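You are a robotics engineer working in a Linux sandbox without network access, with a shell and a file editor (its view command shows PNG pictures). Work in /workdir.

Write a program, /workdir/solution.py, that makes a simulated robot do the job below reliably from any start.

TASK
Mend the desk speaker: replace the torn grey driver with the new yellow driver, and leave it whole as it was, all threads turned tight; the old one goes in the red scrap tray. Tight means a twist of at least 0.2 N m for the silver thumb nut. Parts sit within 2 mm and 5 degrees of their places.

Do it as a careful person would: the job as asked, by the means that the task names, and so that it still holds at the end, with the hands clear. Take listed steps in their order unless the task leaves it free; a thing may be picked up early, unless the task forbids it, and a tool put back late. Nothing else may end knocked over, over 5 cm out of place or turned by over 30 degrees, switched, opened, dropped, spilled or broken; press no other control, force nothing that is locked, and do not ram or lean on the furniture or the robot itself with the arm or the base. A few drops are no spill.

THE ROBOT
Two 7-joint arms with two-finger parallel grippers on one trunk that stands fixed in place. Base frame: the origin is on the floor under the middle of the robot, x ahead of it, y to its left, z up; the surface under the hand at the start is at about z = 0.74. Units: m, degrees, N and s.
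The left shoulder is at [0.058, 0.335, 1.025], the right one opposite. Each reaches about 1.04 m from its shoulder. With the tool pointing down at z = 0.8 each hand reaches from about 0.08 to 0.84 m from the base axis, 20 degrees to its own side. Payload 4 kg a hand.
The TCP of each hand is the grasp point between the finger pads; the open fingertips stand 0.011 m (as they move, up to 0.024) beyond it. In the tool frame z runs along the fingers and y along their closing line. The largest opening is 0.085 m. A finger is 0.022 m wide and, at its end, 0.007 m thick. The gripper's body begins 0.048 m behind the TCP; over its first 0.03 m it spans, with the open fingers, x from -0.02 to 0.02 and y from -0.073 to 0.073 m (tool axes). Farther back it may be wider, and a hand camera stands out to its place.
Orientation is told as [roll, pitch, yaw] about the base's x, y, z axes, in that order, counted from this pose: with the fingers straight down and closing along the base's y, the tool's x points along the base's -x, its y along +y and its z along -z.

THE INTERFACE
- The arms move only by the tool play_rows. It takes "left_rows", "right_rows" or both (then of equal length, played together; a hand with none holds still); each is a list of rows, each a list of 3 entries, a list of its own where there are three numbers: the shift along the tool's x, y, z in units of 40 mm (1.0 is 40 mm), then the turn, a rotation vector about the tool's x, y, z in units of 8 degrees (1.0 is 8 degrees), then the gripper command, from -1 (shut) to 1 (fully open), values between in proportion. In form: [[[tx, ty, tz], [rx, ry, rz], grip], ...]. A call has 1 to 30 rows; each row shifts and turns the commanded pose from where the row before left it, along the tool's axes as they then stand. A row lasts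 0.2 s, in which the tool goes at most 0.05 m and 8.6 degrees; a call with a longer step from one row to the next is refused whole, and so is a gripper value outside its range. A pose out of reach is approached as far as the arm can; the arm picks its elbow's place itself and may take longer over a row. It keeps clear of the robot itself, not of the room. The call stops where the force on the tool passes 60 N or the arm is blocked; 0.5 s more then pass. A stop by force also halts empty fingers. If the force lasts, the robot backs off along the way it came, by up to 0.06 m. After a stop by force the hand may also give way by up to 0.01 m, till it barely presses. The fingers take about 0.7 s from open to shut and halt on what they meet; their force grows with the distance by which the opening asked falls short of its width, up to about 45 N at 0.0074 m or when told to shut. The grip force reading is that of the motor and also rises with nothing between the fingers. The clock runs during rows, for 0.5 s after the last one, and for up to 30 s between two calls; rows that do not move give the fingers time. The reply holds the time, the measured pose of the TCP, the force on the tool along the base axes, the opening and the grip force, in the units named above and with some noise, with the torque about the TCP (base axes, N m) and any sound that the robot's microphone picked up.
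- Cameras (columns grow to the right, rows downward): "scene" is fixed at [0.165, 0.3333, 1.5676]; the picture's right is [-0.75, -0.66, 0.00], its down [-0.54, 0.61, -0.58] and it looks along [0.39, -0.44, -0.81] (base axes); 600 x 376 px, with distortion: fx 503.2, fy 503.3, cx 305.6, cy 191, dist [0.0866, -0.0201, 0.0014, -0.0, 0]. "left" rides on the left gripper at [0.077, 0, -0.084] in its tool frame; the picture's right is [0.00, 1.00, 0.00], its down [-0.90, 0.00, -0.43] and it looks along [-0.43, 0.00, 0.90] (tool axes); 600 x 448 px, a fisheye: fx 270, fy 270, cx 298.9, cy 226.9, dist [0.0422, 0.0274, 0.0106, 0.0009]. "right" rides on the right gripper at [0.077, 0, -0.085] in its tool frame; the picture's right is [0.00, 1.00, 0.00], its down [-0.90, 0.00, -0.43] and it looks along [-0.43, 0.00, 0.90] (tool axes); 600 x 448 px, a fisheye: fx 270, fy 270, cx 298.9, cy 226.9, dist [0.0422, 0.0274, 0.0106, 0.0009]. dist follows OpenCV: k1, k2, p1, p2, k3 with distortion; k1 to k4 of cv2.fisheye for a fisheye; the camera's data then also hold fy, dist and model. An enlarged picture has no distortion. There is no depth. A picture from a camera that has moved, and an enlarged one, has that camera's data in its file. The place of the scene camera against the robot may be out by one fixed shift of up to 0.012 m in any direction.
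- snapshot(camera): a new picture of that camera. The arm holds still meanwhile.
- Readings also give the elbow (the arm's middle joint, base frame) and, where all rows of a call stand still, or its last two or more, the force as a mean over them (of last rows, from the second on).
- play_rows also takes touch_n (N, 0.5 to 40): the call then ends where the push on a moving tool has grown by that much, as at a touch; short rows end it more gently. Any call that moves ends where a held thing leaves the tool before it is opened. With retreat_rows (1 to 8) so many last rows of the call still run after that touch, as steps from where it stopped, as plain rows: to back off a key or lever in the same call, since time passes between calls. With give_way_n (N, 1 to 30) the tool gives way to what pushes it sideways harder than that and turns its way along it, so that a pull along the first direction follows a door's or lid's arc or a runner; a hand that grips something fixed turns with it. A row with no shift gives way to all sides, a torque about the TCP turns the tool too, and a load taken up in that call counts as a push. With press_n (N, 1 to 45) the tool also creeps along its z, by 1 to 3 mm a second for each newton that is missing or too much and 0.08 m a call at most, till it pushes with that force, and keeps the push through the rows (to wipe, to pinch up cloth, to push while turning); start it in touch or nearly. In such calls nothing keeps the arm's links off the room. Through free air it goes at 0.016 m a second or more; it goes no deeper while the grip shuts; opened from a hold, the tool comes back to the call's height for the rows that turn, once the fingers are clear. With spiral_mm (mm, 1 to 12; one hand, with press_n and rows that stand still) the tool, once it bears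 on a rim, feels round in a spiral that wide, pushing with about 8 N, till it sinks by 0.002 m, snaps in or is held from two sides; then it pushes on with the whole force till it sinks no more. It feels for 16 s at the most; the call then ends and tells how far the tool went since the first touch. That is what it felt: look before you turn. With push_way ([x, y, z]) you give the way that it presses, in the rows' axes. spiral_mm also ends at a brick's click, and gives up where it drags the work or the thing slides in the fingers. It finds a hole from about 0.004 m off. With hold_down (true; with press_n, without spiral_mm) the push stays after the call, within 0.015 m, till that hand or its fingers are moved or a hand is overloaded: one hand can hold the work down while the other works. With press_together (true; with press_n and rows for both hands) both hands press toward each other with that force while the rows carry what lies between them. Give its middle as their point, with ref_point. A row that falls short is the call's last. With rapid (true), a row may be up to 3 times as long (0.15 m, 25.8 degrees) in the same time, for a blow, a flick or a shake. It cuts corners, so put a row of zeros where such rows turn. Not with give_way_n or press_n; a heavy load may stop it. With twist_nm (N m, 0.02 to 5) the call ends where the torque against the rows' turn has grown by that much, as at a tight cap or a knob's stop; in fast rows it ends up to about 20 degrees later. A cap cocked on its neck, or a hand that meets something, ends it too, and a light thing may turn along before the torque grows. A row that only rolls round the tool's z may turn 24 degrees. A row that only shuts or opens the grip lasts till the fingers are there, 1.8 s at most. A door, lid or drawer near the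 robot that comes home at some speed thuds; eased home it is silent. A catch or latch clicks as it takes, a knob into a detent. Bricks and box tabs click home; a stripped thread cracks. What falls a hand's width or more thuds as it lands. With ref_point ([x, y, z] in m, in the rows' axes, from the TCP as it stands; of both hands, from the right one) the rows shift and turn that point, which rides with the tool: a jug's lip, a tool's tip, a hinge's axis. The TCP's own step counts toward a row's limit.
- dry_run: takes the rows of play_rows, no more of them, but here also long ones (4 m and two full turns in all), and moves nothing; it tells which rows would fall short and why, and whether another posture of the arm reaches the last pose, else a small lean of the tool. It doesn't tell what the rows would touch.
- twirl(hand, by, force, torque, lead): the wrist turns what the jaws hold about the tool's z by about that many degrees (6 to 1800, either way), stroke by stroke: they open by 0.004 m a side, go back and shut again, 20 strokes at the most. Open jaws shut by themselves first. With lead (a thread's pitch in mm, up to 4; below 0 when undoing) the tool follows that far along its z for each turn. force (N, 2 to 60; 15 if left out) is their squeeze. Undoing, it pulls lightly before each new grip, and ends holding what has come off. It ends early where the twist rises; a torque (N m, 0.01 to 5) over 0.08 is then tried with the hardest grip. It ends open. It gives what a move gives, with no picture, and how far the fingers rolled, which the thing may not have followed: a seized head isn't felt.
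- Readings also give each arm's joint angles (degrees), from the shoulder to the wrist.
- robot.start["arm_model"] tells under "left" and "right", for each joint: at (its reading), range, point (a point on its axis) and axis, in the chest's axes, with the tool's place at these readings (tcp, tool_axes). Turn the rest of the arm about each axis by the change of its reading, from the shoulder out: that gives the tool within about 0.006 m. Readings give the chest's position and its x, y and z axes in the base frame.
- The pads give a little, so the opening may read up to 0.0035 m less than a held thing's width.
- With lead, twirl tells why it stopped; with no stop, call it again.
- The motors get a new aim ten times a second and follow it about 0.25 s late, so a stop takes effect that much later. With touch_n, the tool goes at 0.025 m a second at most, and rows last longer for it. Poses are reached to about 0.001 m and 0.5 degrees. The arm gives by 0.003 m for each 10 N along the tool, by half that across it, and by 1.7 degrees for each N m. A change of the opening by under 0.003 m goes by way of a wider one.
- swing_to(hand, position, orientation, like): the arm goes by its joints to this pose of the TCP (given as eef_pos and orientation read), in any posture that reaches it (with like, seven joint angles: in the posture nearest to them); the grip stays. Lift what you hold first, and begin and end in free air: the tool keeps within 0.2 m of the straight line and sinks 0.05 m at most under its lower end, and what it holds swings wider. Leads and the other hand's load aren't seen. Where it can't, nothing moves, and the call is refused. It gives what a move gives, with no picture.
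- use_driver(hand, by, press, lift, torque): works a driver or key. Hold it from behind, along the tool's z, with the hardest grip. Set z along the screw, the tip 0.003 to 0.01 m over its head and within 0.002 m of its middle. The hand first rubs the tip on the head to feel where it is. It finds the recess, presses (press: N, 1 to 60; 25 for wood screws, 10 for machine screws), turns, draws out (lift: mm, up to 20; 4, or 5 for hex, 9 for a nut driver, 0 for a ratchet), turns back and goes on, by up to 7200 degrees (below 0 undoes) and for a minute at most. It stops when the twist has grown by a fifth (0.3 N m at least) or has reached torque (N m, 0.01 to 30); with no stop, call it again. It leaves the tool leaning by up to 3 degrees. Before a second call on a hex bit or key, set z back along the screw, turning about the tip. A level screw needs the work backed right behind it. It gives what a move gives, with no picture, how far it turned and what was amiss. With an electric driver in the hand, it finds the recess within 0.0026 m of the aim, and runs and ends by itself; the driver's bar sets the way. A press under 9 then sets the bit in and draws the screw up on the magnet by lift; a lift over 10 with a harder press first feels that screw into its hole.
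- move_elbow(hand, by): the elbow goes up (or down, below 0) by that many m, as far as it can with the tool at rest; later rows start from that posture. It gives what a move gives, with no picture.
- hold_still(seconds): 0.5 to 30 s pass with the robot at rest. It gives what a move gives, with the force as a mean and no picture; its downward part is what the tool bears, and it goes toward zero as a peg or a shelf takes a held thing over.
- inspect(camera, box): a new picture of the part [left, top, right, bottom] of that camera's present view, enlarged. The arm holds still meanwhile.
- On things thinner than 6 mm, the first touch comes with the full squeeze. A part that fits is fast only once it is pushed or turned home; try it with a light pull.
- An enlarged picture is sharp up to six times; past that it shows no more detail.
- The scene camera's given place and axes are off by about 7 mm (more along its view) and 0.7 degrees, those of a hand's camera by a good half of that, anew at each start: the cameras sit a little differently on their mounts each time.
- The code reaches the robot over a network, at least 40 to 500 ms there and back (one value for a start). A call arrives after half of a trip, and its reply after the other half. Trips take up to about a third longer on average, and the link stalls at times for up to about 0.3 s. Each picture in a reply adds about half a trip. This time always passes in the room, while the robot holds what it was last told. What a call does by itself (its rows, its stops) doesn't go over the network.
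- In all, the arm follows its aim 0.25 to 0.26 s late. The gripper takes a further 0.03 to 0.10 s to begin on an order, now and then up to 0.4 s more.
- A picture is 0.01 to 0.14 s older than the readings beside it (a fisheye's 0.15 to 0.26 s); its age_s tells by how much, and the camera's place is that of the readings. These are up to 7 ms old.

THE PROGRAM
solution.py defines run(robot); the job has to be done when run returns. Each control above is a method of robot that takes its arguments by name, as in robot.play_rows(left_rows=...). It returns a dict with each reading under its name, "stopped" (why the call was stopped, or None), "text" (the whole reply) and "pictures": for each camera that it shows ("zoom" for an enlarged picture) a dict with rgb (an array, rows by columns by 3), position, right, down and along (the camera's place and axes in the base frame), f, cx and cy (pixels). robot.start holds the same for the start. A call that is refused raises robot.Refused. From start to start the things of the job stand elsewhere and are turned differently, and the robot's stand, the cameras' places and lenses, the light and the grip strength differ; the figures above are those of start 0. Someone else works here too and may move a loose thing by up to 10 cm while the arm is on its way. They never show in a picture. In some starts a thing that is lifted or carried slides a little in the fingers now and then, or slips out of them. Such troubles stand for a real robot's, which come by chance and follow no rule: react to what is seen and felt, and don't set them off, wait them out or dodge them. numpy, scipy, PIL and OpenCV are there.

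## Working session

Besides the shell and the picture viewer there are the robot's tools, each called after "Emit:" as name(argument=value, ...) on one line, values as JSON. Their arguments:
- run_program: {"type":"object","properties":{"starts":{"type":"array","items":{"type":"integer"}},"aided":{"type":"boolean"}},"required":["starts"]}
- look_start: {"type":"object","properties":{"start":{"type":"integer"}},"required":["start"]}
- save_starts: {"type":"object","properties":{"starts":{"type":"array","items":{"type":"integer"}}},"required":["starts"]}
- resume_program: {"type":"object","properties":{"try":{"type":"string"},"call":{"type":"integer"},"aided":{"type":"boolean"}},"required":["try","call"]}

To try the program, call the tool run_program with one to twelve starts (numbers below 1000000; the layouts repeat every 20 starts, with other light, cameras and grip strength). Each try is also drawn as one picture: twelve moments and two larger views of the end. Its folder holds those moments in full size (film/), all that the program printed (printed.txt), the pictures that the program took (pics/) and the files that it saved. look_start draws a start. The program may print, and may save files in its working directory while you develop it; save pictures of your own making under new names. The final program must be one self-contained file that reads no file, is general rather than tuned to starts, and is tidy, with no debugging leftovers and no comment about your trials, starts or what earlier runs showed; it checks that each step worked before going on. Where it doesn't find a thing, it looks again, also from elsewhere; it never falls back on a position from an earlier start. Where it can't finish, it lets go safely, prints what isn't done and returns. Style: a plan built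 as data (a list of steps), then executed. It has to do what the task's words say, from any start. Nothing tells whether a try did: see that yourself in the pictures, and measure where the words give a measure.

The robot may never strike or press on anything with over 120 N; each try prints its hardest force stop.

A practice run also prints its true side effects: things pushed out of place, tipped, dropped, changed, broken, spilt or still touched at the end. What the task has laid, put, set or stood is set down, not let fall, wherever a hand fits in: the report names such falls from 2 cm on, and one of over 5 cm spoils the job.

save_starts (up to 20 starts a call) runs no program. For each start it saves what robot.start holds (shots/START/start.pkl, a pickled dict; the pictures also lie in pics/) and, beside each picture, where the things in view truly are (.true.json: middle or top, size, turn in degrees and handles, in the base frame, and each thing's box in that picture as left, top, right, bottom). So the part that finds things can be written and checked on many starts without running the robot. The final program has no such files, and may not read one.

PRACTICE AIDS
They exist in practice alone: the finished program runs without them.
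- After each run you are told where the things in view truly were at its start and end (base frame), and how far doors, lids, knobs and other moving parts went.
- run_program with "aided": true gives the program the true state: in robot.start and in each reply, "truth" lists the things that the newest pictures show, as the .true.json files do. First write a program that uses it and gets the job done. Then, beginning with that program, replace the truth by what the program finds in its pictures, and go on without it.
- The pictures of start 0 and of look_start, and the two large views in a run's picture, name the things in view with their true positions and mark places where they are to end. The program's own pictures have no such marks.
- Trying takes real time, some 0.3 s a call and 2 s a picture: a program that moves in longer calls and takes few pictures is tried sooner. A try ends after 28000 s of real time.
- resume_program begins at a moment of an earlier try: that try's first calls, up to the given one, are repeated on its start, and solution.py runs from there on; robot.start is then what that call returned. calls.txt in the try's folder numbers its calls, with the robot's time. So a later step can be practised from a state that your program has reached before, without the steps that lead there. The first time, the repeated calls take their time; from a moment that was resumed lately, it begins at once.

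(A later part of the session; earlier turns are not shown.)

Emit:
run_program(starts=[10], aided=true)

```text
start 10: the program ran to its end; ended at 28 s after 22 calls; force stops 1, the hardest at 69 N; side effects: none; picture: runs/017_start10/film.png
truly, at the start (base frame, m): wooden speaker cabinet middle [0.5, -0.313, 0.812], turned -21.0 degrees; new yellow driver middle [0.605, -0.333, 0.763], turned -79.0 degrees; black clamp plate middle [0.475, -0.303, 0.832], turned -22.0 degrees; silver grille middle [0.475, -0.302, 0.838], turned -22.0 degrees; red rubber washer middle [0.43, -0.286, 0.839], turned -20.0 degrees; red rubber washer middle [0.516, -0.319, 0.855], turned -21.0 degrees; silver thumb nut middle [0.427, -0.285, 0.85], turned -21.0 degrees; silver thumb nut middle [0.514, -0.318, 0.866], turned -21.0 degrees; torn grey driver middle [0.477, -0.305, 0.812], turned -25.0 degrees; scrap top [0.517, -0.132, 0.744], turned 27.0 degrees; red scrap tray middle [0.517, -0.132, 0.755], turned 27.0 degrees; desk speaker leaflet middle [0.786, -0.224, 0.873], turned -88.0 degrees
truly, at the end (base frame, m): wooden speaker cabinet middle [0.457, -0.29, 0.816], turned -14.0 degrees; new yellow driver middle [0.553, -0.302, 0.761], turned -71.0 degrees; black clamp plate middle [0.43, -0.283, 0.834], turned -14.0 degrees; silver grille middle [0.427, -0.283, 0.84], turned -15.0 degrees; red rubber washer middle [0.47, -0.294, 0.859], turned -16.0 degrees; silver thumb nut middle [0.379, -0.271, 0.851], turned -14.0 degrees; silver thumb nut middle [0.468, -0.293, 0.87], turned -14.0 degrees; torn grey driver middle [0.434, -0.285, 0.815], turned -31.0 degrees; scrap top [0.517, -0.132, 0.744], turned 27.0 degrees; desk speaker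 leaflet middle [0.786, -0.224, 0.873], turned -88.0 degrees; red scrap tray middle [0.517, -0.132, 0.755], turned 27.0 degrees
0.326, 0.759], 4)
  3 run           7.2 [ 0.6065 -0.3281  0.8104] y-201 e [-0.   0.6  0.4] [-0.   0.2  0.2] F [-1.1, 0.6, 1.2] T 0.04 g 0.0744 0.0 j7 -25.9 el -0.3573  
     ([0.484, -0.304, 0.81], -19.0, 9) ([0.588, -0.32, 0.76], 6)
  5 run          10.6 [ 0.5944 -0.3209  0.7807] y-201 e [ 0.8  1.2 -1. ] [ 0.2  0.2 -0. ] F [0.0, 0.5, -0.1] T 0.0 g 0.0 31.1 j7 -26.9 el -0.3509  
     ([0.46, -0.295, 0.815], -15.0, 12) ([0.56, -0.308, 0.761], 12)
  7 run          12.5 [ 0.5542 -0.3195  0.8715] y-195 e [-2.4  1.4  1.5] [ 0.2 -0.4 -0.1] F [0.3, 0.9, 0.1] T -0.01 g 0.0745 0.0 j7 -22.2 el -0.3587  
     ([0.46, -0.295, 0.815], -15.0, 12) ([0.56, -0.307, 0.761], 12)
  9 run          14.1 [ 0.5833 -0.3174  0.8535] y-195 e [15.6 -8.3 43.5] [-1.8 -1.8 -0.3] F [0.9, -0.3, -0.1] T 0.01 g 0.0747 0.7 j7 -24.4 el -0.3466 STOP in row 3 (right hand): the force on the tool passed its limit at 69 N (the readings are from after the 
     ([0.469, -0.296, 0.815], -15.0, 12) ([0.57, -0.308, 0.761], 12)
 11 run          17.6 [ 0.5783 -0.3084  0.7862] y-195 e [2.5 1.2 4.5] [ 0.  -0.7  0. ] F [2.9, -1.3, 3.1] T -0.04 g 0.0484 37.7 j7 -24.1 el -0.349  
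     ([0.458, -0.291, 0.815], -14.0, 12) ([0.558, -0.303, 0.761], 12)
 13 run          19.7 [ 0.5878 -0.3118  0.7841] y-195 e [2.3 0.3 2.4] [ 0.1 -0.5  0.1] F [1.3, -0.1, -0.3] T 0.0 g 0.0 28.5 j7 -23.4 el -0.3484 STOP in row 5 (right hand): the held thing left the tool; the commanded pose is now the measured one 
     ([0.457, -0.29, 0.816], -14.0, 12) ([0.553, -0.302, 0.761], 12)
 15 run          20.9 [ 0.59   -0.3123  0.7846] y-195 e [-7.5  2.1  0.5] [ 0.1 -0.   0. ] F [0.2, 0.6, 0.1] T 0.01 g 0.0 31.0 j7 -23.2 el -0.3516 STOP in row 3 (right hand): the held thing left the tool; the commanded pose is now the measured one 
     ([0.457, -0.29, 0.816], -14.0, 12) ([0.553, -0.302, 0.761], 12)
 17 run          22.7 [ 0.5993 -0.3149  0.7855] y-195 e [-0.4 -0.   0.9] [ 0.1 -0.  -0. ] F [0.3, 0.8, 1.4] T 0.01 g 0.0 31.8 j7 -22.7 el -0.351  
     ([0.457, -0.29, 0.816], -14.0, 12) ([0.553, -0.302, 0.761], 12)
 19 run          24.5 [ 0.6092 -0.3168  0.7855] y-195 e [-0.   0.7  0.7] [ 0.1 -0.  -0. ] F [0.3, -0.7, 0.2] T 0.01 g 0.0 31.4 j7 -22.3 el -0.3505  
     ([0.457, -0.29, 0.816], -14.0, 12) ([0.553, -0.302, 0.761], 12)
 21 run          27.3 [ 0.6102 -0.3166  0.9021] y-195 e [1.  0.7 2.1] [ 0.1 -0.1  0. ] F [-0.6, 0.0, 1.0] T -0.02 g 0.0704 0.1 j7 -20.9 el -0.3532  
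     ([0.457, -0.29, 0.816], -14.0, 12) ([0.553, -0.302, 0.761], 12)
```

```bash
cd /workdir && sed -n 91,140p runs/012_start0/printed.txt | cut -c1-210; echo; grep -n "start\|pull\|stroke\|tighten\|back\|centre" runs/010_start0/printed.txt | tail -42 | cut -c1-230
```

```text
 54 hover       410.3 [ 0.5127 -0.0782  0.8838] y-200 e [-3.   1.9 -3.8] [-0.   0.8 -0.1] F [-0.2, 0.3, -0.7] T 0.05 g 0.0261 44.8 j7 -58.3 el -0.2509  
   cab [  0.5143  -0.0566   0.74     0.       0.     -92.1366] 0.11 [0.505, -0.061, 0.796]
   held [-1.4  0.3 18.8] 1
 56 fine        412.0 [ 0.5104 -0.0783  0.8778] y-200 e [-1.8  1.6 -2.8] [-0.   0.8 -0.1] F [0.1, -0.6, -0.5] T 0.01 g 0.0261 44.7 j7 -58.5 el -0.247  
 57 insert      413.6 [ 0.5117 -0.0787  0.8733] y-200 e [-0.5  1.2  3.7] [ 0.   0.  -0.1] F [0.3, 0.9, 1.0] T 0.01 g 0.0261 44.7 j7 -58.9 el -0.2521 STOP in row 3 (right hand): the force on the tool changed by 
   bottom 0.8477 [-2.5  1.2]
 58 spiral      427.7 [ 0.5164 -0.0787  0.842 ] y-199 e [  4.7   0.  -31.3] [-0.2  0.2  1.2] F [-0.1, 0.4, 0.1] T 0.03 g 0.0261 44.9 j7 -57.7 el -0.2438 STOP in row 1 (right hand): it sank and bears again, or i
      >  | stopped in row 1 (right hand): it sank and bears again, or is held from two sides; the commanded pose is now the measured one
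   bottom 0.8164 [2.2 1.2]
 59 over        430.8 [ 0.3894 -0.2189  0.7749] y-200 e [0.4 1.1 1.3] [ 0.   0.  -0.2] F [0.4, -0.6, -0.8] T -0.01 g 0.0261 45.1 j7 -52.5 el -0.2921  
 60 set         432.4 [ 0.388  -0.2199  0.7659] y-200 e [-1.1 -0.2  5.3] [ 0.   0.1 -0.2] F [1.2, -0.5, -0.1] T 0.0 g 0.0261 44.5 j7 -52.7 el -0.2855 STOP in row 5 (right hand): the force on the tool changed by
 61 free        434.1 [ 0.3893 -0.2207  0.8983] y-200 e [ 1.3 -0.8 -1.7] [-0.  -0.1  0.1] F [0.2, -0.7, 0.2] T -0.03 g 0.0388 0.1 j7 -45.3 el -0.3213  
 62 above       439.6 [0.3869 0.1116 0.798 ] y-92 e [-0.1  0.6  1.4] [ 0.1 -0.  -0.1] F [-0.2, 0.2, 0.6] T -0.01 g 0.0704 0.1 j7 8.8 el -0.1503  
   part [  0.3885   0.1096   0.74     0.       0.     -92.8411] 0.671875 [0.387, 0.111, 0.745] -93.0 0
 64 down        441.9 [0.3882 0.1097 0.7613] y-93 e [-0.3  0.1 -0.3] [ 0.1 -0.   0.2] F [-0.6, -0.5, -0.2] T -0.02 g 0.0704 0.2 j7 7.3 el -0.1383  
 65 grip        443.7 [0.3883 0.1098 0.7618] y-93 e [-0.1  0.2  0.3] [ 0.1 -0.1  0.2] F [-0.5, 0.5, 0.3] T -0.02 g 0.0568 44.4 j7 7.2 el -0.1371  
   off -0.0002731857507825925
== grille (0, 0) again
 67 hover       447.2 [ 0.5155 -0.0349  0.8822] y-92 e [ 0.3 -2.3 -1.4] [-0.2  0.2 -0. ] F [-0.1, -0.1, -0.3] T 0.0 g 0.0568 44.7 j7 32.2 el -0.2764  
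   cab [  0.512   -0.0584   0.74     0.       0.     -92.7144] 0.14 [0.501, -0.059, 0.796]
   held [ 0.9 -0.5 17.2] 0
 69 fine        449.2 [ 0.5123 -0.034   0.8757] y-93 e [-0.8  0.1 -0.9] [ 0.2 -0.1  0.2] F [-0.1, 0.7, -1.5] T 0.01 g 0.0568 44.1 j7 31.0 el -0.2764  
 70 insert      450.5 [ 0.5141 -0.0332  0.8731] y-93 e [ 1.   0.9 16.5] [ 0.   0.1 -0.2] F [-0.1, -0.8, -0.4] T 0.02 g 0.0568 44.2 j7 30.9 el -0.2732 STOP in row 3 (right hand): the force on the tool changed by
   bottom 0.8515 [1.  0.9]
 71 insert      451.8 [ 0.5131 -0.0337  0.8733] y-93 e [-1.  -0.5 16.7] [ 0.   0.1 -0. ] F [0.0, -0.3, 0.4] T 0.0 g 0.0568 44.6 j7 30.9 el -0.2712 STOP in row 3 (right hand): the force on the tool changed by as
   bottom 0.8517 [-0.   0.4]
 72 insert      453.1 [ 0.5133 -0.0335  0.8733] y-93 e [ 0.2  0.2 16.7] [ 0.   0.1 -0. ] F [-0.1, -1.0, -0.1] T 0.04 g 0.0568 44.4 j7 31.0 el -0.2712 STOP in row 3 (right hand): the force on the tool changed by
   bottom 0.8517 [0.2 0.6]
== grille (1, 0) again
 73 hover       454.7 [ 0.5129 -0.0341  0.8834] y-92 e [-0.2  0.3 -0.2] [-0.3 -0.3  0.1] F [-0.8, 0.0, 0.0] T 0.03 g 0.0568 44.7 j7 31.9 el -0.2741  
   cab [  0.5088  -0.0598   0.74     0.       0.     -92.9054] 0.16 [0.501, -0.059, 0.796]
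   held [ 1.2 -0.  17.4] 0
 75 fine        456.7 [ 0.5107 -0.0356  0.8774] y-93 e [-0.3 -0.   0.8] [0.  0.1 0. ] F [0.5, 0.0, -0.6] T 0.01 g 0.0568 44.4 j7 31.0 el -0.2763  
 76 insert      458.1 [ 0.5113 -0.0356  0.8734] y-93 e [ 0.3 -0.  16.8] [0.  0.1 0. ] F [-0.4, -0.3, 0.7] T 0.01 g 0.0568 44.2 j7 31.0 el -0.2745 STOP in row 4 (right hand): the force on the tool changed by as 
   bottom 0.8518 [ 1.3 -0. ]
 77 insert      459.3 [ 0.5111 -0.0353  0.8734] y-93 e [-0.2  0.3 16.8] [ 0.   0.1 -0. ] F [-0.1, -0.3, 0.4] T -0.02 g 0.0568 44.0 j7 31.0 el -0.2745 STOP in row 3 (right hand): the force on the tool changed by
   bottom 0.8518 [1.1 0.3]
 78 insert      460.6 [ 0.5112 -0.0351  0.8735] y-93 e [ 0.1  0.2 16.9] [-0.  -0.6 -0. ] F [-0.1, -0.3, -0.4] T 0.01 g 0.0568 44.1 j7 30.5 el -0.2743 STOP in row 3 (right hand): the force on the tool changed by
   bottom 0.8519 [1.2 0.5]
== grille (0, 1.8) spiral
 79 hover       462.2 [ 0.5104 -0.0359  0.883 ] y-92 e [ 0.4 -0.1 -0.6] [0.1 0.1 0.1] F [-0.1, 0.0, -0.5] T 0.01 g 0.0568 44.5 j7 32.3 el -0.276  
   cab [  0.5074  -0.0601   0.74     0.       0.     -93.2503] 0.1 [0.501, -0.059, 0.796]
   held [ 0.9 -0.4 17. ] 0
 81 fine        464.2 [ 0.5091 -0.0341  0.8763] y-93 e [ 0.3 -0.  -0.3] [ 0.1  0.1 -0. ] F [1.5, -0.6, -1.1] T 0.02 g 0.0568 44.4 j7 30.7 el -0.275  
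 82 insert      465.5 [ 0.508  -0.0343  0.8731] y-93 e [-0.8 -0.2 16.5] [ 0.   0.2 -0. ] F [-1.1, 0.4, 0.5] T -0.06 g 0.0568 45.1 j7 30.5 el -0.2758 STOP in row 3 (right hand): the force on the tool changed by 
   bottom 0.8515 [-0.8  1.6]
 83 spiral      479.0 [ 0.5021 -0.0364  0.8395] y-93 e [ -5.9  -2.1 -33.6] [ 0.1 -0.3 -0. ] F [0.2, -1.1, -0.7] T 0.05 g 0.0568 44.3 j7 28.9 el -0.2704 STOP in row 1 (right hand): it sank and bears again, or is
      >  | stopped in row 1 (right hand): it sank and bears again, or is held from two sides; the commanded pose is now the measured one
   bottom 0.8179 [-6.7 -0.5]
== grille (-2, 0) spiral

90: 80 start       452.8 [ 0.5159 -0.0795  0.872 ] y-321 e [-0.5  0.9 -5.6] [-0.1 -0.1 -0.5] F [-2.9, 0.6, 3.5] T 0.03 g 0.0258 44.9 j7 -157.1 el -0.1585  
91:{'name': 'silver thumb nut', 'centre': [0.516, -0.08, 0.854], 'size': [0.026, 0.026, 0.014], 'yaw': 13.0, 'tilt': 7, 'foot_top_z': [0.845, 0.863]}
92: 82 pull        454.6 [ 0.5161 -0.0797  0.8725] y-321 e [ 0.2 -0.2 -5.5] [0.2 0.3 0.3] F [-0.6, 1.2, 0.5] T -0.03 g 0.0258 44.9 j7 -156.4 el -0.1576 STOP in row 4 (right hand): the force on the tool changed by as much as was as
93: 83 back        460.5 [ 0.5159 -0.0813  0.8717] y-71 e [-0.5 -0.9 -0.3] [-0.3 -0.2 -0.1] F [-1.3, -0.8, 0.6] T 0.05 g 0.0258 8.2 j7 44.4 el -0.3455  
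94: 84 stroke      464.7 [ 0.5158 -0.0799  0.8707] y-321 e [-0.5  0.6 -0.6] [ 0.1 -0.  -0.2] F [-1.4, 3.1, -0.1] T -0.02 g 0.0258 7.9 j7 -129.1 el -0.0241  
95: 85 back        470.1 [ 0.5156 -0.0815  0.8705] y-71 e [-0.8 -1.1 -0.8] [-0.2  0.2 -0.1] F [-1.3, -0.9, -0.8] T 0.02 g 0.0256 7.7 j7 41.1 el -0.3676  
96: 86 stroke      474.2 [ 0.5163 -0.0806  0.8693] y-321 e [ 0.  -0.  -1.2] [ 0.2 -0.1 -0.2] F [-2.5, -0.6, 0.3] T -0.01 g 0.0252 6.6 j7 -129.5 el -0.0256  
97: 87 back        479.5 [ 0.5166 -0.0817  0.8699] y-71 e [ 0.2 -1.3 -0.7] [-0.3  0.1  0. ] F [-2.9, -0.5, -0.3] T -0.01 g 0.0255 7.1 j7 41.8 el -0.3592  
98: 88 stroke      483.6 [ 0.5155 -0.0809  0.8686] y-321 e [-0.9 -0.3 -1.2] [ 0.  -0.2 -0.4] F [0.3, -1.9, -0.6] T 0.0 g 0.025 5.1 j7 -128.4 el -0.015  
99: 89 back        489.0 [ 0.5157 -0.0809  0.8694] y-71 e [-0.7 -0.5 -0.5] [-0.3  0.1  0.2] F [-3.4, -0.9, 0.7] T -0.04 g 0.026 6.9 j7 41.8 el -0.3601  
100: 90 stroke      493.0 [ 0.5155 -0.081   0.8675] y-321 e [-0.8 -0.5 -1.6] [-0.2  0.2 -0.3] F [-2.7, -2.3, 0.3] T 0.04 g 0.0254 8.2 j7 -128.5 el -0.0165  
101: 91 back        499.2 [ 0.5159 -0.0808  0.8694] y-71 e [-0.5 -0.4  0.2] [-0.2  0.3  0.3] F [-2.5, -2.4, 1.9] T -0.01 g 0.0259 8.1 j7 41.8 el -0.3598  
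102: 92 stroke      503.2 [ 0.5158 -0.0808  0.8674] y-321 e [-0.5 -0.3 -1.1] [-0.  -0.1 -0.3] F [-3.2, -4.0, -0.7] T 0.0 g 0.0254 5.5 j7 -128.5 el -0.0159  
103: 93 back        509.0 [ 0.5163 -0.081   0.8689] y-71 e [-0.1 -0.6  0.4] [-0.2  0.2  0.3] F [-1.4, -1.3, 2.0] T 0.01 g 0.0259 7.2 j7 41.8 el -0.3617  
104: 94 stroke      513.0 [ 0.5163 -0.0807  0.8663] y-321 e [-0.1 -0.2 -1.6] [-0.2  0.1 -0.5] F [-2.7, -4.6, 0.6] T 0.02 g 0.0253 7.9 j7 -128.7 el -0.0151  
105: 95 back        518.8 [ 0.5165 -0.0801  0.8671] y-71 e [ 0.1  0.3 -0.7] [-0.  -0.2  0.1] F [-0.9, -0.9, 0.8] T 0.02 g 0.0259 7.4 j7 41.2 el -0.3607  
106: 96 stroke      522.8 [ 0.5163 -0.0806  0.866 ] y-321 e [-0.1 -0.2 -1. ] [ 0.2 -0.2 -0.3] F [-3.6, -3.0, -0.3] T 0.0 g 0.0252 5.5 j7 -128.2 el -0.0169  
107: 97 back        529.1 [ 0.5167 -0.0803  0.8663] y-71 e [ 0.3  0.1 -0.8] [-0.2  0.2  0.3] F [-1.2, -1.4, 0.5] T 0.01 g 0.0258 6.6 j7 41.5 el -0.361  
108: 98 stroke      533.0 [ 0.5159 -0.0806  0.8645] y-321 e [-0.5 -0.2 -1.8] [ 0.1  0.2 -0.1] F [-3.1, -2.7, 0.7] T 0.04 g 0.0251 7.9 j7 -128.1 el -0.0197  
109: 99 back        539.4 [ 0.5168 -0.0809  0.8658] y-71 e [ 0.4 -0.5 -0.6] [-0.2  0.   0.4] F [-1.8, -0.3, 0.4] T 0.04 g 0.026 7.7 j7 44.0 el -0.3547  
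110:100 stroke      543.4 [ 0.5163 -0.0804  0.8649] y-321 e [-0.2  0.1 -0.7] [ 0.2  0.1 -0.4] F [-2.2, -2.9, -0.6] T 0.02 g 0.0252 5.5 j7 -129.1 el -0.0211  
111:101 back        549.2 [ 0.5162 -0.0796  0.8645] y-71 e [-0.2  0.8 -1.2] [-0.   0.1  0.2] F [-2.3, -0.7, 1.0] T 0.0 g 0.0255 6.7 j7 42.0 el -0.3575  
112:102 stroke      553.2 [ 0.5162 -0.0804  0.8628] y-321 e [-0.2 -0.1 -2. ] [-0.2 -0.1 -0.3] F [-1.3, -4.0, -0.2] T 0.03 g 0.025 8.4 j7 -129.2 el -0.0209  
113:103 back        559.4 [ 0.5171 -0.0799  0.8641] y-71 e [ 0.7  0.5 -0.9] [-0.1 -0.   0.4] F [-1.0, -1.7, 0.7] T 0.05 g 0.0255 7.1 j7 42.0 el -0.3594  
114:104 stroke      564.4 [ 0.5167 -0.0798  0.8626] y-270 e [ 0.2  0.5 -1.6] [-0.  -0.1 51.1] F [-0.2, 0.6, 0.4] T -0.03 g 0.0252 5.5 j7 -97.4 el -0.1183 STOP in row 10 (right hand): the torque grew by the amount asked; the comman
137:{'name': 'silver thumb nut', 'centre': [0.517, -0.08, 0.846], 'size': [0.026, 0.026, 0.014], 'yaw': -74.0, 'tilt': 0, 'foot_top_z': [0.839, 0.853]} {'name': 'wooden speaker cabinet', 'centre': [0.518, -0.057, 0.796], 'size': [
138:106 back        568.9 [ 0.517 -0.08   0.864] y-111 e [ 0.6  0.4 -0.3] [0.1 0.1 0. ] F [-0.1, 0.4, 0.1] T 0.04 g 0.0255 44.4 j7 -5.3 el -0.3822  
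139:107 tighten     570.4 [ 0.517  -0.0801  0.864 ] y-115 e [ 0.5  0.2 -0.3] [ 0.2 -0.  -0.3] F [2.0, 0.5, 0.4] T 0.07 g 0.0255 44.7 j7 -9.3 el -0.3817  
140:108 tighten     571.9 [ 0.517  -0.08    0.8639] y-119 e [ 0.5  0.3 -0.4] [-0.1  0.1 -0.1] F [2.1, 2.5, 0.0] T -0.01 g 0.0255 45.0 j7 -12.7 el -0.383  
141:109 tighten     573.3 [ 0.5169 -0.0801  0.8639] y-123 e [ 0.4  0.2 -0.4] [ 0.1  0.  -0.1] F [1.7, 2.7, -0.3] T 0.03 g 0.0255 44.8 j7 -16.4 el -0.3808  
142:110 tighten     574.8 [ 0.5169 -0.0801  0.8639] y-127 e [ 0.4  0.2 -0.4] [0.1 0.  0. ] F [-0.1, 0.8, 0.8] T 0.02 g 0.0255 44.9 j7 -20.3 el -0.3808  
143:111 tighten     576.3 [ 0.5169 -0.0801  0.8639] y-131 e [ 0.4  0.2 -0.4] [0.1 0.  0.1] F [-0.2, 0.7, 0.0] T 0.04 g 0.0255 44.6 j7 -23.9 el -0.3813  
144:112 tighten     577.8 [ 0.5169 -0.0801  0.8639] y-135 e [ 0.4  0.2 -0.4] [ 0.2 -0.1 -0.1] F [2.5, 2.9, -0.1] T 0.03 g 0.0255 44.5 j7 -27.8 el -0.3788  
145:113 tighten     579.2 [ 0.5169 -0.0801  0.8639] y-139 e [ 0.4  0.2 -0.4] [ 0.1 -0.  -0.1] F [3.1, 1.2, -1.0] T 0.02 g 0.0255 44.7 j7 -31.4 el -0.3768  
146:114 tighten     581.5 [ 0.5169 -0.0801  0.8639] y-143 e [ 0.4  0.2 -0.4] [ 0.1 -0.   0. ] F [0.0, 0.6, -0.2] T -0.03 g 0.0255 45.0 j7 -35.3 el -0.3768  
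147:{'name': 'silver thumb nut', 'centre': [0.517, -0.08, 0.846], 'size': [0.026, 0.026, 0.014], 'yaw': -105.0, 'tilt': 0, 'foot_top_z': [0.839, 0.853]} {'name': 'wooden speaker cabinet', 'centre': [0.518, -0.057, 0.796], 'size': 
```

```bash
cd /workdir && cut -c1-230 runs/011_start0/printed.txt | tail -62; sed -n '/^def run/,$p' runs/011_start0/solution.py | tail -32 | cut -c1-250
```

```text
  1 run           1.9 [0.3311 0.4201 1.0783] y0 e [ 1.1  0.1 -1.7] [-0.2 -0.3 -0.1] F [0.2, 0.2, -0.1] T 0.01 g 0.0851 0.1 j7 157.2 el 0.5473  
  3 above        10.6 [ 0.5128 -0.0786  0.8893] y-220 e [ 0.2 -0.3 -0.7] [ 0.1 -0.1  0.2] F [-0.4, -0.9, 0.7] T 0.02 g 0.0379 0.0 j7 -67.2 el -0.2093  
   cab [  0.514   -0.0544   0.74     0.       0.     -93.2757] 1.0 [('rille', 0.826, -93.0, 0), ('asher', 0.835, -93.0, 0), ('asher', 0.835, -93.0, 0), ('b nut', 0.847, -93.0, 0), ('b nut', 0.847, -93.0, 0)]
  5 grip         13.2 [ 0.5119 -0.0777  0.8649] y-220 e [-0.8 -0.3 -1.1] [0.  0.  0.2] F [0.5, 0.3, 1.2] T 0.05 g 0.0256 45.0 j7 -67.1 el -0.1998  
   cab [  0.5141  -0.0546   0.74     0.       0.     -93.2832] 1.0 [('rille', 0.826, -93.0, 0), ('asher', 0.835, -93.0, 0), ('asher', 0.835, -93.0, 0), ('b nut', 0.847, -93.0, 0), ('b nut', 0.847, -93.0, 0)]
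  7 step         14.7 [ 0.512  -0.0777  0.8649] y-218 e [-0.7 -0.3 -1.1] [ 0.   0.  -0.7] F [-0.3, 0.6, 0.9] T -0.22 g 0.0256 44.0 j7 -66.6 el -0.1998  
  8 step         16.0 [ 0.512  -0.0777  0.8649] y-217 e [-0.7 -0.3 -1.1] [ 0.1  0.1 -0.6] F [0.0, 0.5, 0.0] T -0.31 g 0.0256 45.1 j7 -65.3 el -0.2039  
  9 step         17.3 [ 0.512  -0.0777  0.8649] y-216 e [-0.7 -0.3 -1.1] [ 0.1  0.1 -0.6] F [-0.6, -0.2, -0.2] T -0.23 g 0.0256 44.8 j7 -64.0 el -0.2037  
 10 step         18.6 [ 0.512  -0.0776  0.8649] y-214 e [-0.7 -0.2 -1.1] [ 0.1 -0.1 -0.3] F [0.3, -0.2, 0.4] T -0.29 g 0.0256 44.8 j7 -62.5 el -0.2031  

left_wrist_torque: [-0.03, 0.0, -0.02]
left_finger_gap: 0.0851
left_grasp_force: 0.0
left_joint angles: [-90.7, 32.0, -110.2, 102.2, 29.8, 89.9, 157.2]
left_elbow: [0.0408, 0.5468, 1.3886]
right_eef_pos: [0.512, -0.0776, 0.8649]
right_orientation: [-0.1, 0.0, 145.7]
right_ft_force: [0.3, -0.2, 0.4]
right_mean force: [-0.23, 0.37, 0.31]
right_wrist_torque: [-0.01, 0.0, -0.29]
right_finger_gap: 0.0256
right_grasp_force: 44.8
right_joint angles: [29.8, 38.2, 1.3, 86.9, -1.0, 54.9, -62.5]
right_elbow: [0.2912, -0.2031, 1.3555]
right joints allow a turn about the tool's z of: [160.0, -280.0]
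chest position: [0.0002, -0.0002, 1.0249]
chest axes: [[1.0, 0.0, 0.0], [0.0, 1.0, 0.0], [0.0, 0.0, 1.0]]
 11 step         20.0 [ 0.5121 -0.0776  0.8649] y-209 e [-0.6 -0.2 -1.1] [ 0.1 -0.  -0.5] F [0.1, 0.4, -0.6] T -0.25 g 0.0256 44.8 j7 -58.5 el -0.2094  
 12 step         21.5 [ 0.5121 -0.0775  0.8649] y-204 e [-0.6 -0.1 -1.1] [ 0.1 -0.  -0.3] F [0.0, 0.2, 0.5] T -0.15 g 0.0256 45.1 j7 -54.1 el -0.2118  
 13 step         23.7 [ 0.5121 -0.0774  0.8649] y-199 e [-0.6  0.  -1.1] [ 0.1 -0.  -0.2] F [-0.7, -0.2, 0.8] T -0.12 g 0.0256 44.7 j7 -49.8 el -0.2181  
   cab [  0.5139  -0.0545   0.74     0.       0.     -93.316 ] 0.94 [('rille', 0.826, -93.0, 0), ('asher', 0.835, -93.0, 0), ('asher', 0.835, -90.0, 0), ('b nut', 0.847, -93.0, 0), ('b nut', 0.847, -73.0, 0)]
 15 loosen       25.6 [ 0.5118 -0.0773  0.8651] y-129 e [-0.9  0.1 -0.9] [-0.2  0.   0.3] F [-2.0, 1.7, -1.5] T -0.04 g 0.0256 44.7 j7 -11.3 el -0.3376  
   cab [  0.5136  -0.0557   0.74     0.       0.     -93.1353] 0.98 [('rille', 0.827, -93.0, 0), ('asher', 0.835, -93.0, 0), ('asher', 0.836, -88.0, 0), ('b nut', 0.847, -93.0, 0), ('b nut', 0.847, -2.0, 0)]
 17 twist        30.6 [ 0.5124 -0.0781  0.8648] y-197 e [-0.3 -0.7 -1.2] [ 0.1  0.2 71.5] F [-1.3, -2.1, -0.8] T -0.11 g 0.0256 44.7 j7 -69.8 el -0.3008 STOP in row 19 (right hand): the torque grew by the amount asked; the command
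   cab [  0.514   -0.0555   0.74     0.       0.     -93.2855] 0.96 [('rille', 0.826, -93.0, 0), ('asher', 0.835, -93.0, 0), ('asher', 0.835, -92.0, 0), ('b nut', 0.847, -93.0, 0), ('b nut', 0.847, -71.0, 0)]
 19 step         32.4 [ 0.5123 -0.0781  0.8647] y-200 e [-0.1  0.  -0.1] [0.  0.  0.1] F [0.8, -3.3, 0.6] T 0.07 g 0.0256 44.8 j7 -72.2 el -0.2976  
 20 step         34.6 [ 0.5123 -0.0782  0.8647] y-203 e [-0.1 -0.1 -0.1] [ 0.1 -0.   0.1] F [-0.3, -0.1, 1.5] T 0.08 g 0.0256 45.3 j7 -74.7 el -0.2996  
 21 step         36.1 [ 0.5123 -0.0782  0.8644] y-206 e [-0.1 -0.1 -0.4] [ 0.1 -0.   0.3] F [-0.1, -0.4, 3.6] T 0.08 g 0.0256 44.7 j7 -76.9 el -0.2953  
 22 step         37.6 [ 0.5121 -0.0782  0.8643] y-209 e [-0.3 -0.1 -0.5] [0.  0.  0.3] F [-0.4, -0.4, 1.9] T 0.18 g 0.0253 45.1 j7 -79.4 el -0.291  
 23 step         39.0 [ 0.5124 -0.0783  0.8644] y-212 e [ 0.  -0.2 -0.4] [-0.1  0.2  0.3] F [-1.3, -1.1, 1.3] T 0.13 g 0.0253 45.1 j7 -81.8 el -0.2888  
 24 step         40.5 [ 0.5123 -0.0784  0.8644] y-215 e [-0.1 -0.3 -0.4] [0.  0.3 0.2] F [-0.4, -1.0, -0.2] T 0.17 g 0.0253 45.0 j7 -84.2 el -0.2886  
 25 step         42.0 [ 0.5122 -0.0783  0.8644] y-218 e [-0.2 -0.2 -0.4] [-0.1  0.   0.5] F [-0.6, -0.7, -0.4] T 0.22 g 0.0253 44.8 j7 -86.7 el -0.288  
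 26 step         43.5 [ 0.5122 -0.0784  0.8643] y-221 e [-0.2 -0.3 -0.5] [-0.1  0.1  0.5] F [-1.5, -1.6, 0.9] T 0.31 g 0.0249 45.4 j7 -89.2 el -0.2802  
   cab [  0.5137  -0.0555   0.74     0.       0.     -93.2989] 1.0 [('rille', 0.826, -93.0, 0), ('asher', 0.835, -93.0, 0), ('asher', 0.835, -96.0, 0), ('b nut', 0.847, -93.0, 0), ('b nut', 0.847, -86.0, 0)]
 28 open         45.0 [ 0.5128 -0.0778  0.8641] y-221 e [ 0.4  0.3 -0.7] [-0.1  0.2 -0.1] F [-0.4, 0.2, -0.6] T 0.0 g 0.0377 0.0 j7 -89.6 el -0.281  
   cab [  0.5142  -0.0555   0.74     0.       0.     -93.3188] 1.0 [('rille', 0.826, -93.0, 0), ('asher', 0.835, -93.0, 0), ('asher', 0.835, -96.0, 0), ('b nut', 0.847, -93.0, 0), ('b nut', 0.847, -86.0, 0)]
 30 shut         46.6 [ 0.5124 -0.0783  0.8642] y-221 e [-0.1 -0.3 -0.4] [-0.2  0.2 -0.1] F [-1.5, -2.7, 1.7] T 0.01 g 0.0252 44.9 j7 -89.6 el -0.2825  
 31 undo         47.6 [ 0.5124 -0.0784  0.8642] y-221 e [-0.1 -0.3 -0.3] [ -0.1  -0.1 -19.2] F [-0.4, -1.1, 0.2] T 0.23 g 0.0247 45.5 j7 -88.9 el -0.2825 STOP in row 2 (right hand): the torque grew by the amount asked; the command
   cab [  0.5142  -0.0555   0.74     0.       0.     -93.3536] 1.0 [('rille', 0.826, -93.0, 0), ('asher', 0.835, -93.0, 0), ('asher', 0.835, -96.0, 0), ('b nut', 0.847, -93.0, 0), ('b nut', 0.847, -86.0, 0)]
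 33 loosen       49.3 [ 0.5122 -0.0778  0.8643] y-161 e [-0.2  0.6  0.1] [-0.2 -0.2 -0.1] F [-2.0, 2.3, 1.1] T -0.03 g 0.0252 44.4 j7 -52.3 el -0.3695  
   cab [  0.5137  -0.0556   0.74     0.       0.     -93.2952] 1.0 [('rille', 0.826, -93.0, 0), ('asher', 0.835, -93.0, 0), ('asher', 0.836, -94.0, 0), ('b nut', 0.847, -93.0, 0), ('b nut', 0.847, -26.0, 0)]
 35 light        52.1 [ 0.5117 -0.0774  0.8644] y-301 e [-0.7  1.   0.2] [ 0.2 -0.  -0.5] F [-2.1, -0.8, 0.3] T 0.02 g 0.0252 7.0 j7 -132.2 el -0.1346  
   cab [  0.5134  -0.0562   0.74     0.       0.     -93.1198] 1.0 [('rille', 0.826, -93.0, 0), ('asher', 0.835, -93.0, 0), ('asher', 0.835, -96.0, 0), ('b nut', 0.847, -93.0, 0), ('b nut', 0.847, -73.0, 0)]
 37 shut         53.8 [ 0.5118 -0.0774  0.8645] y-301 e [-0.6  1.   0.3] [ 0.2  0.  -0.5] F [-2.6, 0.9, 0.7] T 0.05 g 0.0252 41.6 j7 -132.2 el -0.1335  
 38 twist        58.2 [ 0.5121 -0.0776  0.8644] y-316 e [-0.1  0.5  0.1] [ 0.3 -0.1 24.7] F [-1.5, 0.2, 0.1] T -0.05 g 0.0252 41.8 j7 -144.8 el -0.1258 STOP in row 9 (right hand): the torque grew by the amount asked; the commanded
   cab [  0.5137  -0.056    0.74     0.       0.     -93.202 ] 0.98 [('rille', 0.826, -94.0, 0), ('asher', 0.835, -93.0, 0), ('asher', 0.835, -99.0, 0), ('b nut', 0.847, -93.0, 0), ('b nut', 0.847, -88.0, 0)]
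 40 open         60.4 [ 0.5121 -0.0766  0.9011] y-316 e [0.  1.  1.1] [ 0.1  0.3 -0. ] F [0.2, 0.5, 0.0] T 0.01 g 0.0381 0.1 j7 -146.4 el -0.1315  
   cab [  0.5136  -0.0561   0.74     0.       0.     -93.1951] 1.0 [('rille', 0.826, -94.0, 0), ('asher', 0.835, -93.0, 0), ('asher', 0.835, -99.0, 0), ('b nut', 0.847, -93.0, 0), ('b nut', 0.847, -88.0, 0)]
def run(robot):
    robot=Spy(robot); h=Hand(robot,'right'); l=Hand(robot,'left'); l.play(l.line([.33,.42],1.08))
    m=np.array([0.0012,0.0015,-0.0093,0.2412,-0.4395,0.2428]); S=dict(cab=np.array([.5138,-.0553,.74,0,0,-93.]))
    def at(d): return S['cab'][:2]+d*heading(S['cab'][5])
    def relook(tag):
        v=h.view(BOX,tag); S['cab'],_,s=fit([v],CAB,S['cab'],[.003,.003,0,0,0,1.5],m,reaches=(.003,.0015,.001)); print('   cab',S['cab'],round(s,2),[(t['name'][-5:],t['centre'][2],t['yaw'],t['tilt']) for t in v.truth if 'silver' in t['name'] or 'wash
    def grab(d,y):
        h.play(h.wait(1,.038)+h.line(z=max(.89,h.aim[2]))+h.line(at(d),.89,y)+h.wait(3),tag='above'); relook('above')
        h.play(h.line(at(d),.866,step=.01)+h.wait(1)+h.wait(1,0),trust=0,tag='grip')
    def steps(n,by):
        for k in range(n):
            h.play(h.roll(h.yaw+by,step=2.5)+h.wait(2),trust=0,tag='step')
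            if by<0 and abs(h.read('wrist_torque')[2])>.5: break
    grab(.023,-220); relook('g')
    steps(4,1.5); print(h.reply['text'][-700:]); steps(3,5); relook('loose')
    h.play(h.roll(h.yaw+70),trust=0,tag='loosen'); relook('loose')
    h.play(h.roll(h.yaw-140,step=4),trust=0,twist_nm=.12,tag='twist'); relook('tw')
    steps(8,-3); relook('tight')
    h.play(h.wait(1,.038)+h.wait(1),tag='open'); relook('open')
    h.play(h.wait(1,0),tag='shut')
    h.play(h.roll(h.yaw+20,step=1),trust=0,twist_nm=.2,tag='undo'); relook('undo')
    h.play(h.roll(h.yaw+60),trust=0,tag='loosen'); relook('loose')
    h.play(h.wait(1,.0235)+h.roll(h.yaw-140),trust=0,tag='light'); relook('light')
    h.play(h.wait(1,0)+h.wait(2),tag='shut')
    h.play(h.roll(h.yaw-40,step=2),trust=0,twist_nm=.3,tag='twist'); relook('tw')
    h.play(h.wait(1,.038)+h.line(z=.9)+h.wait(3),tag='open'); relook('end')
```

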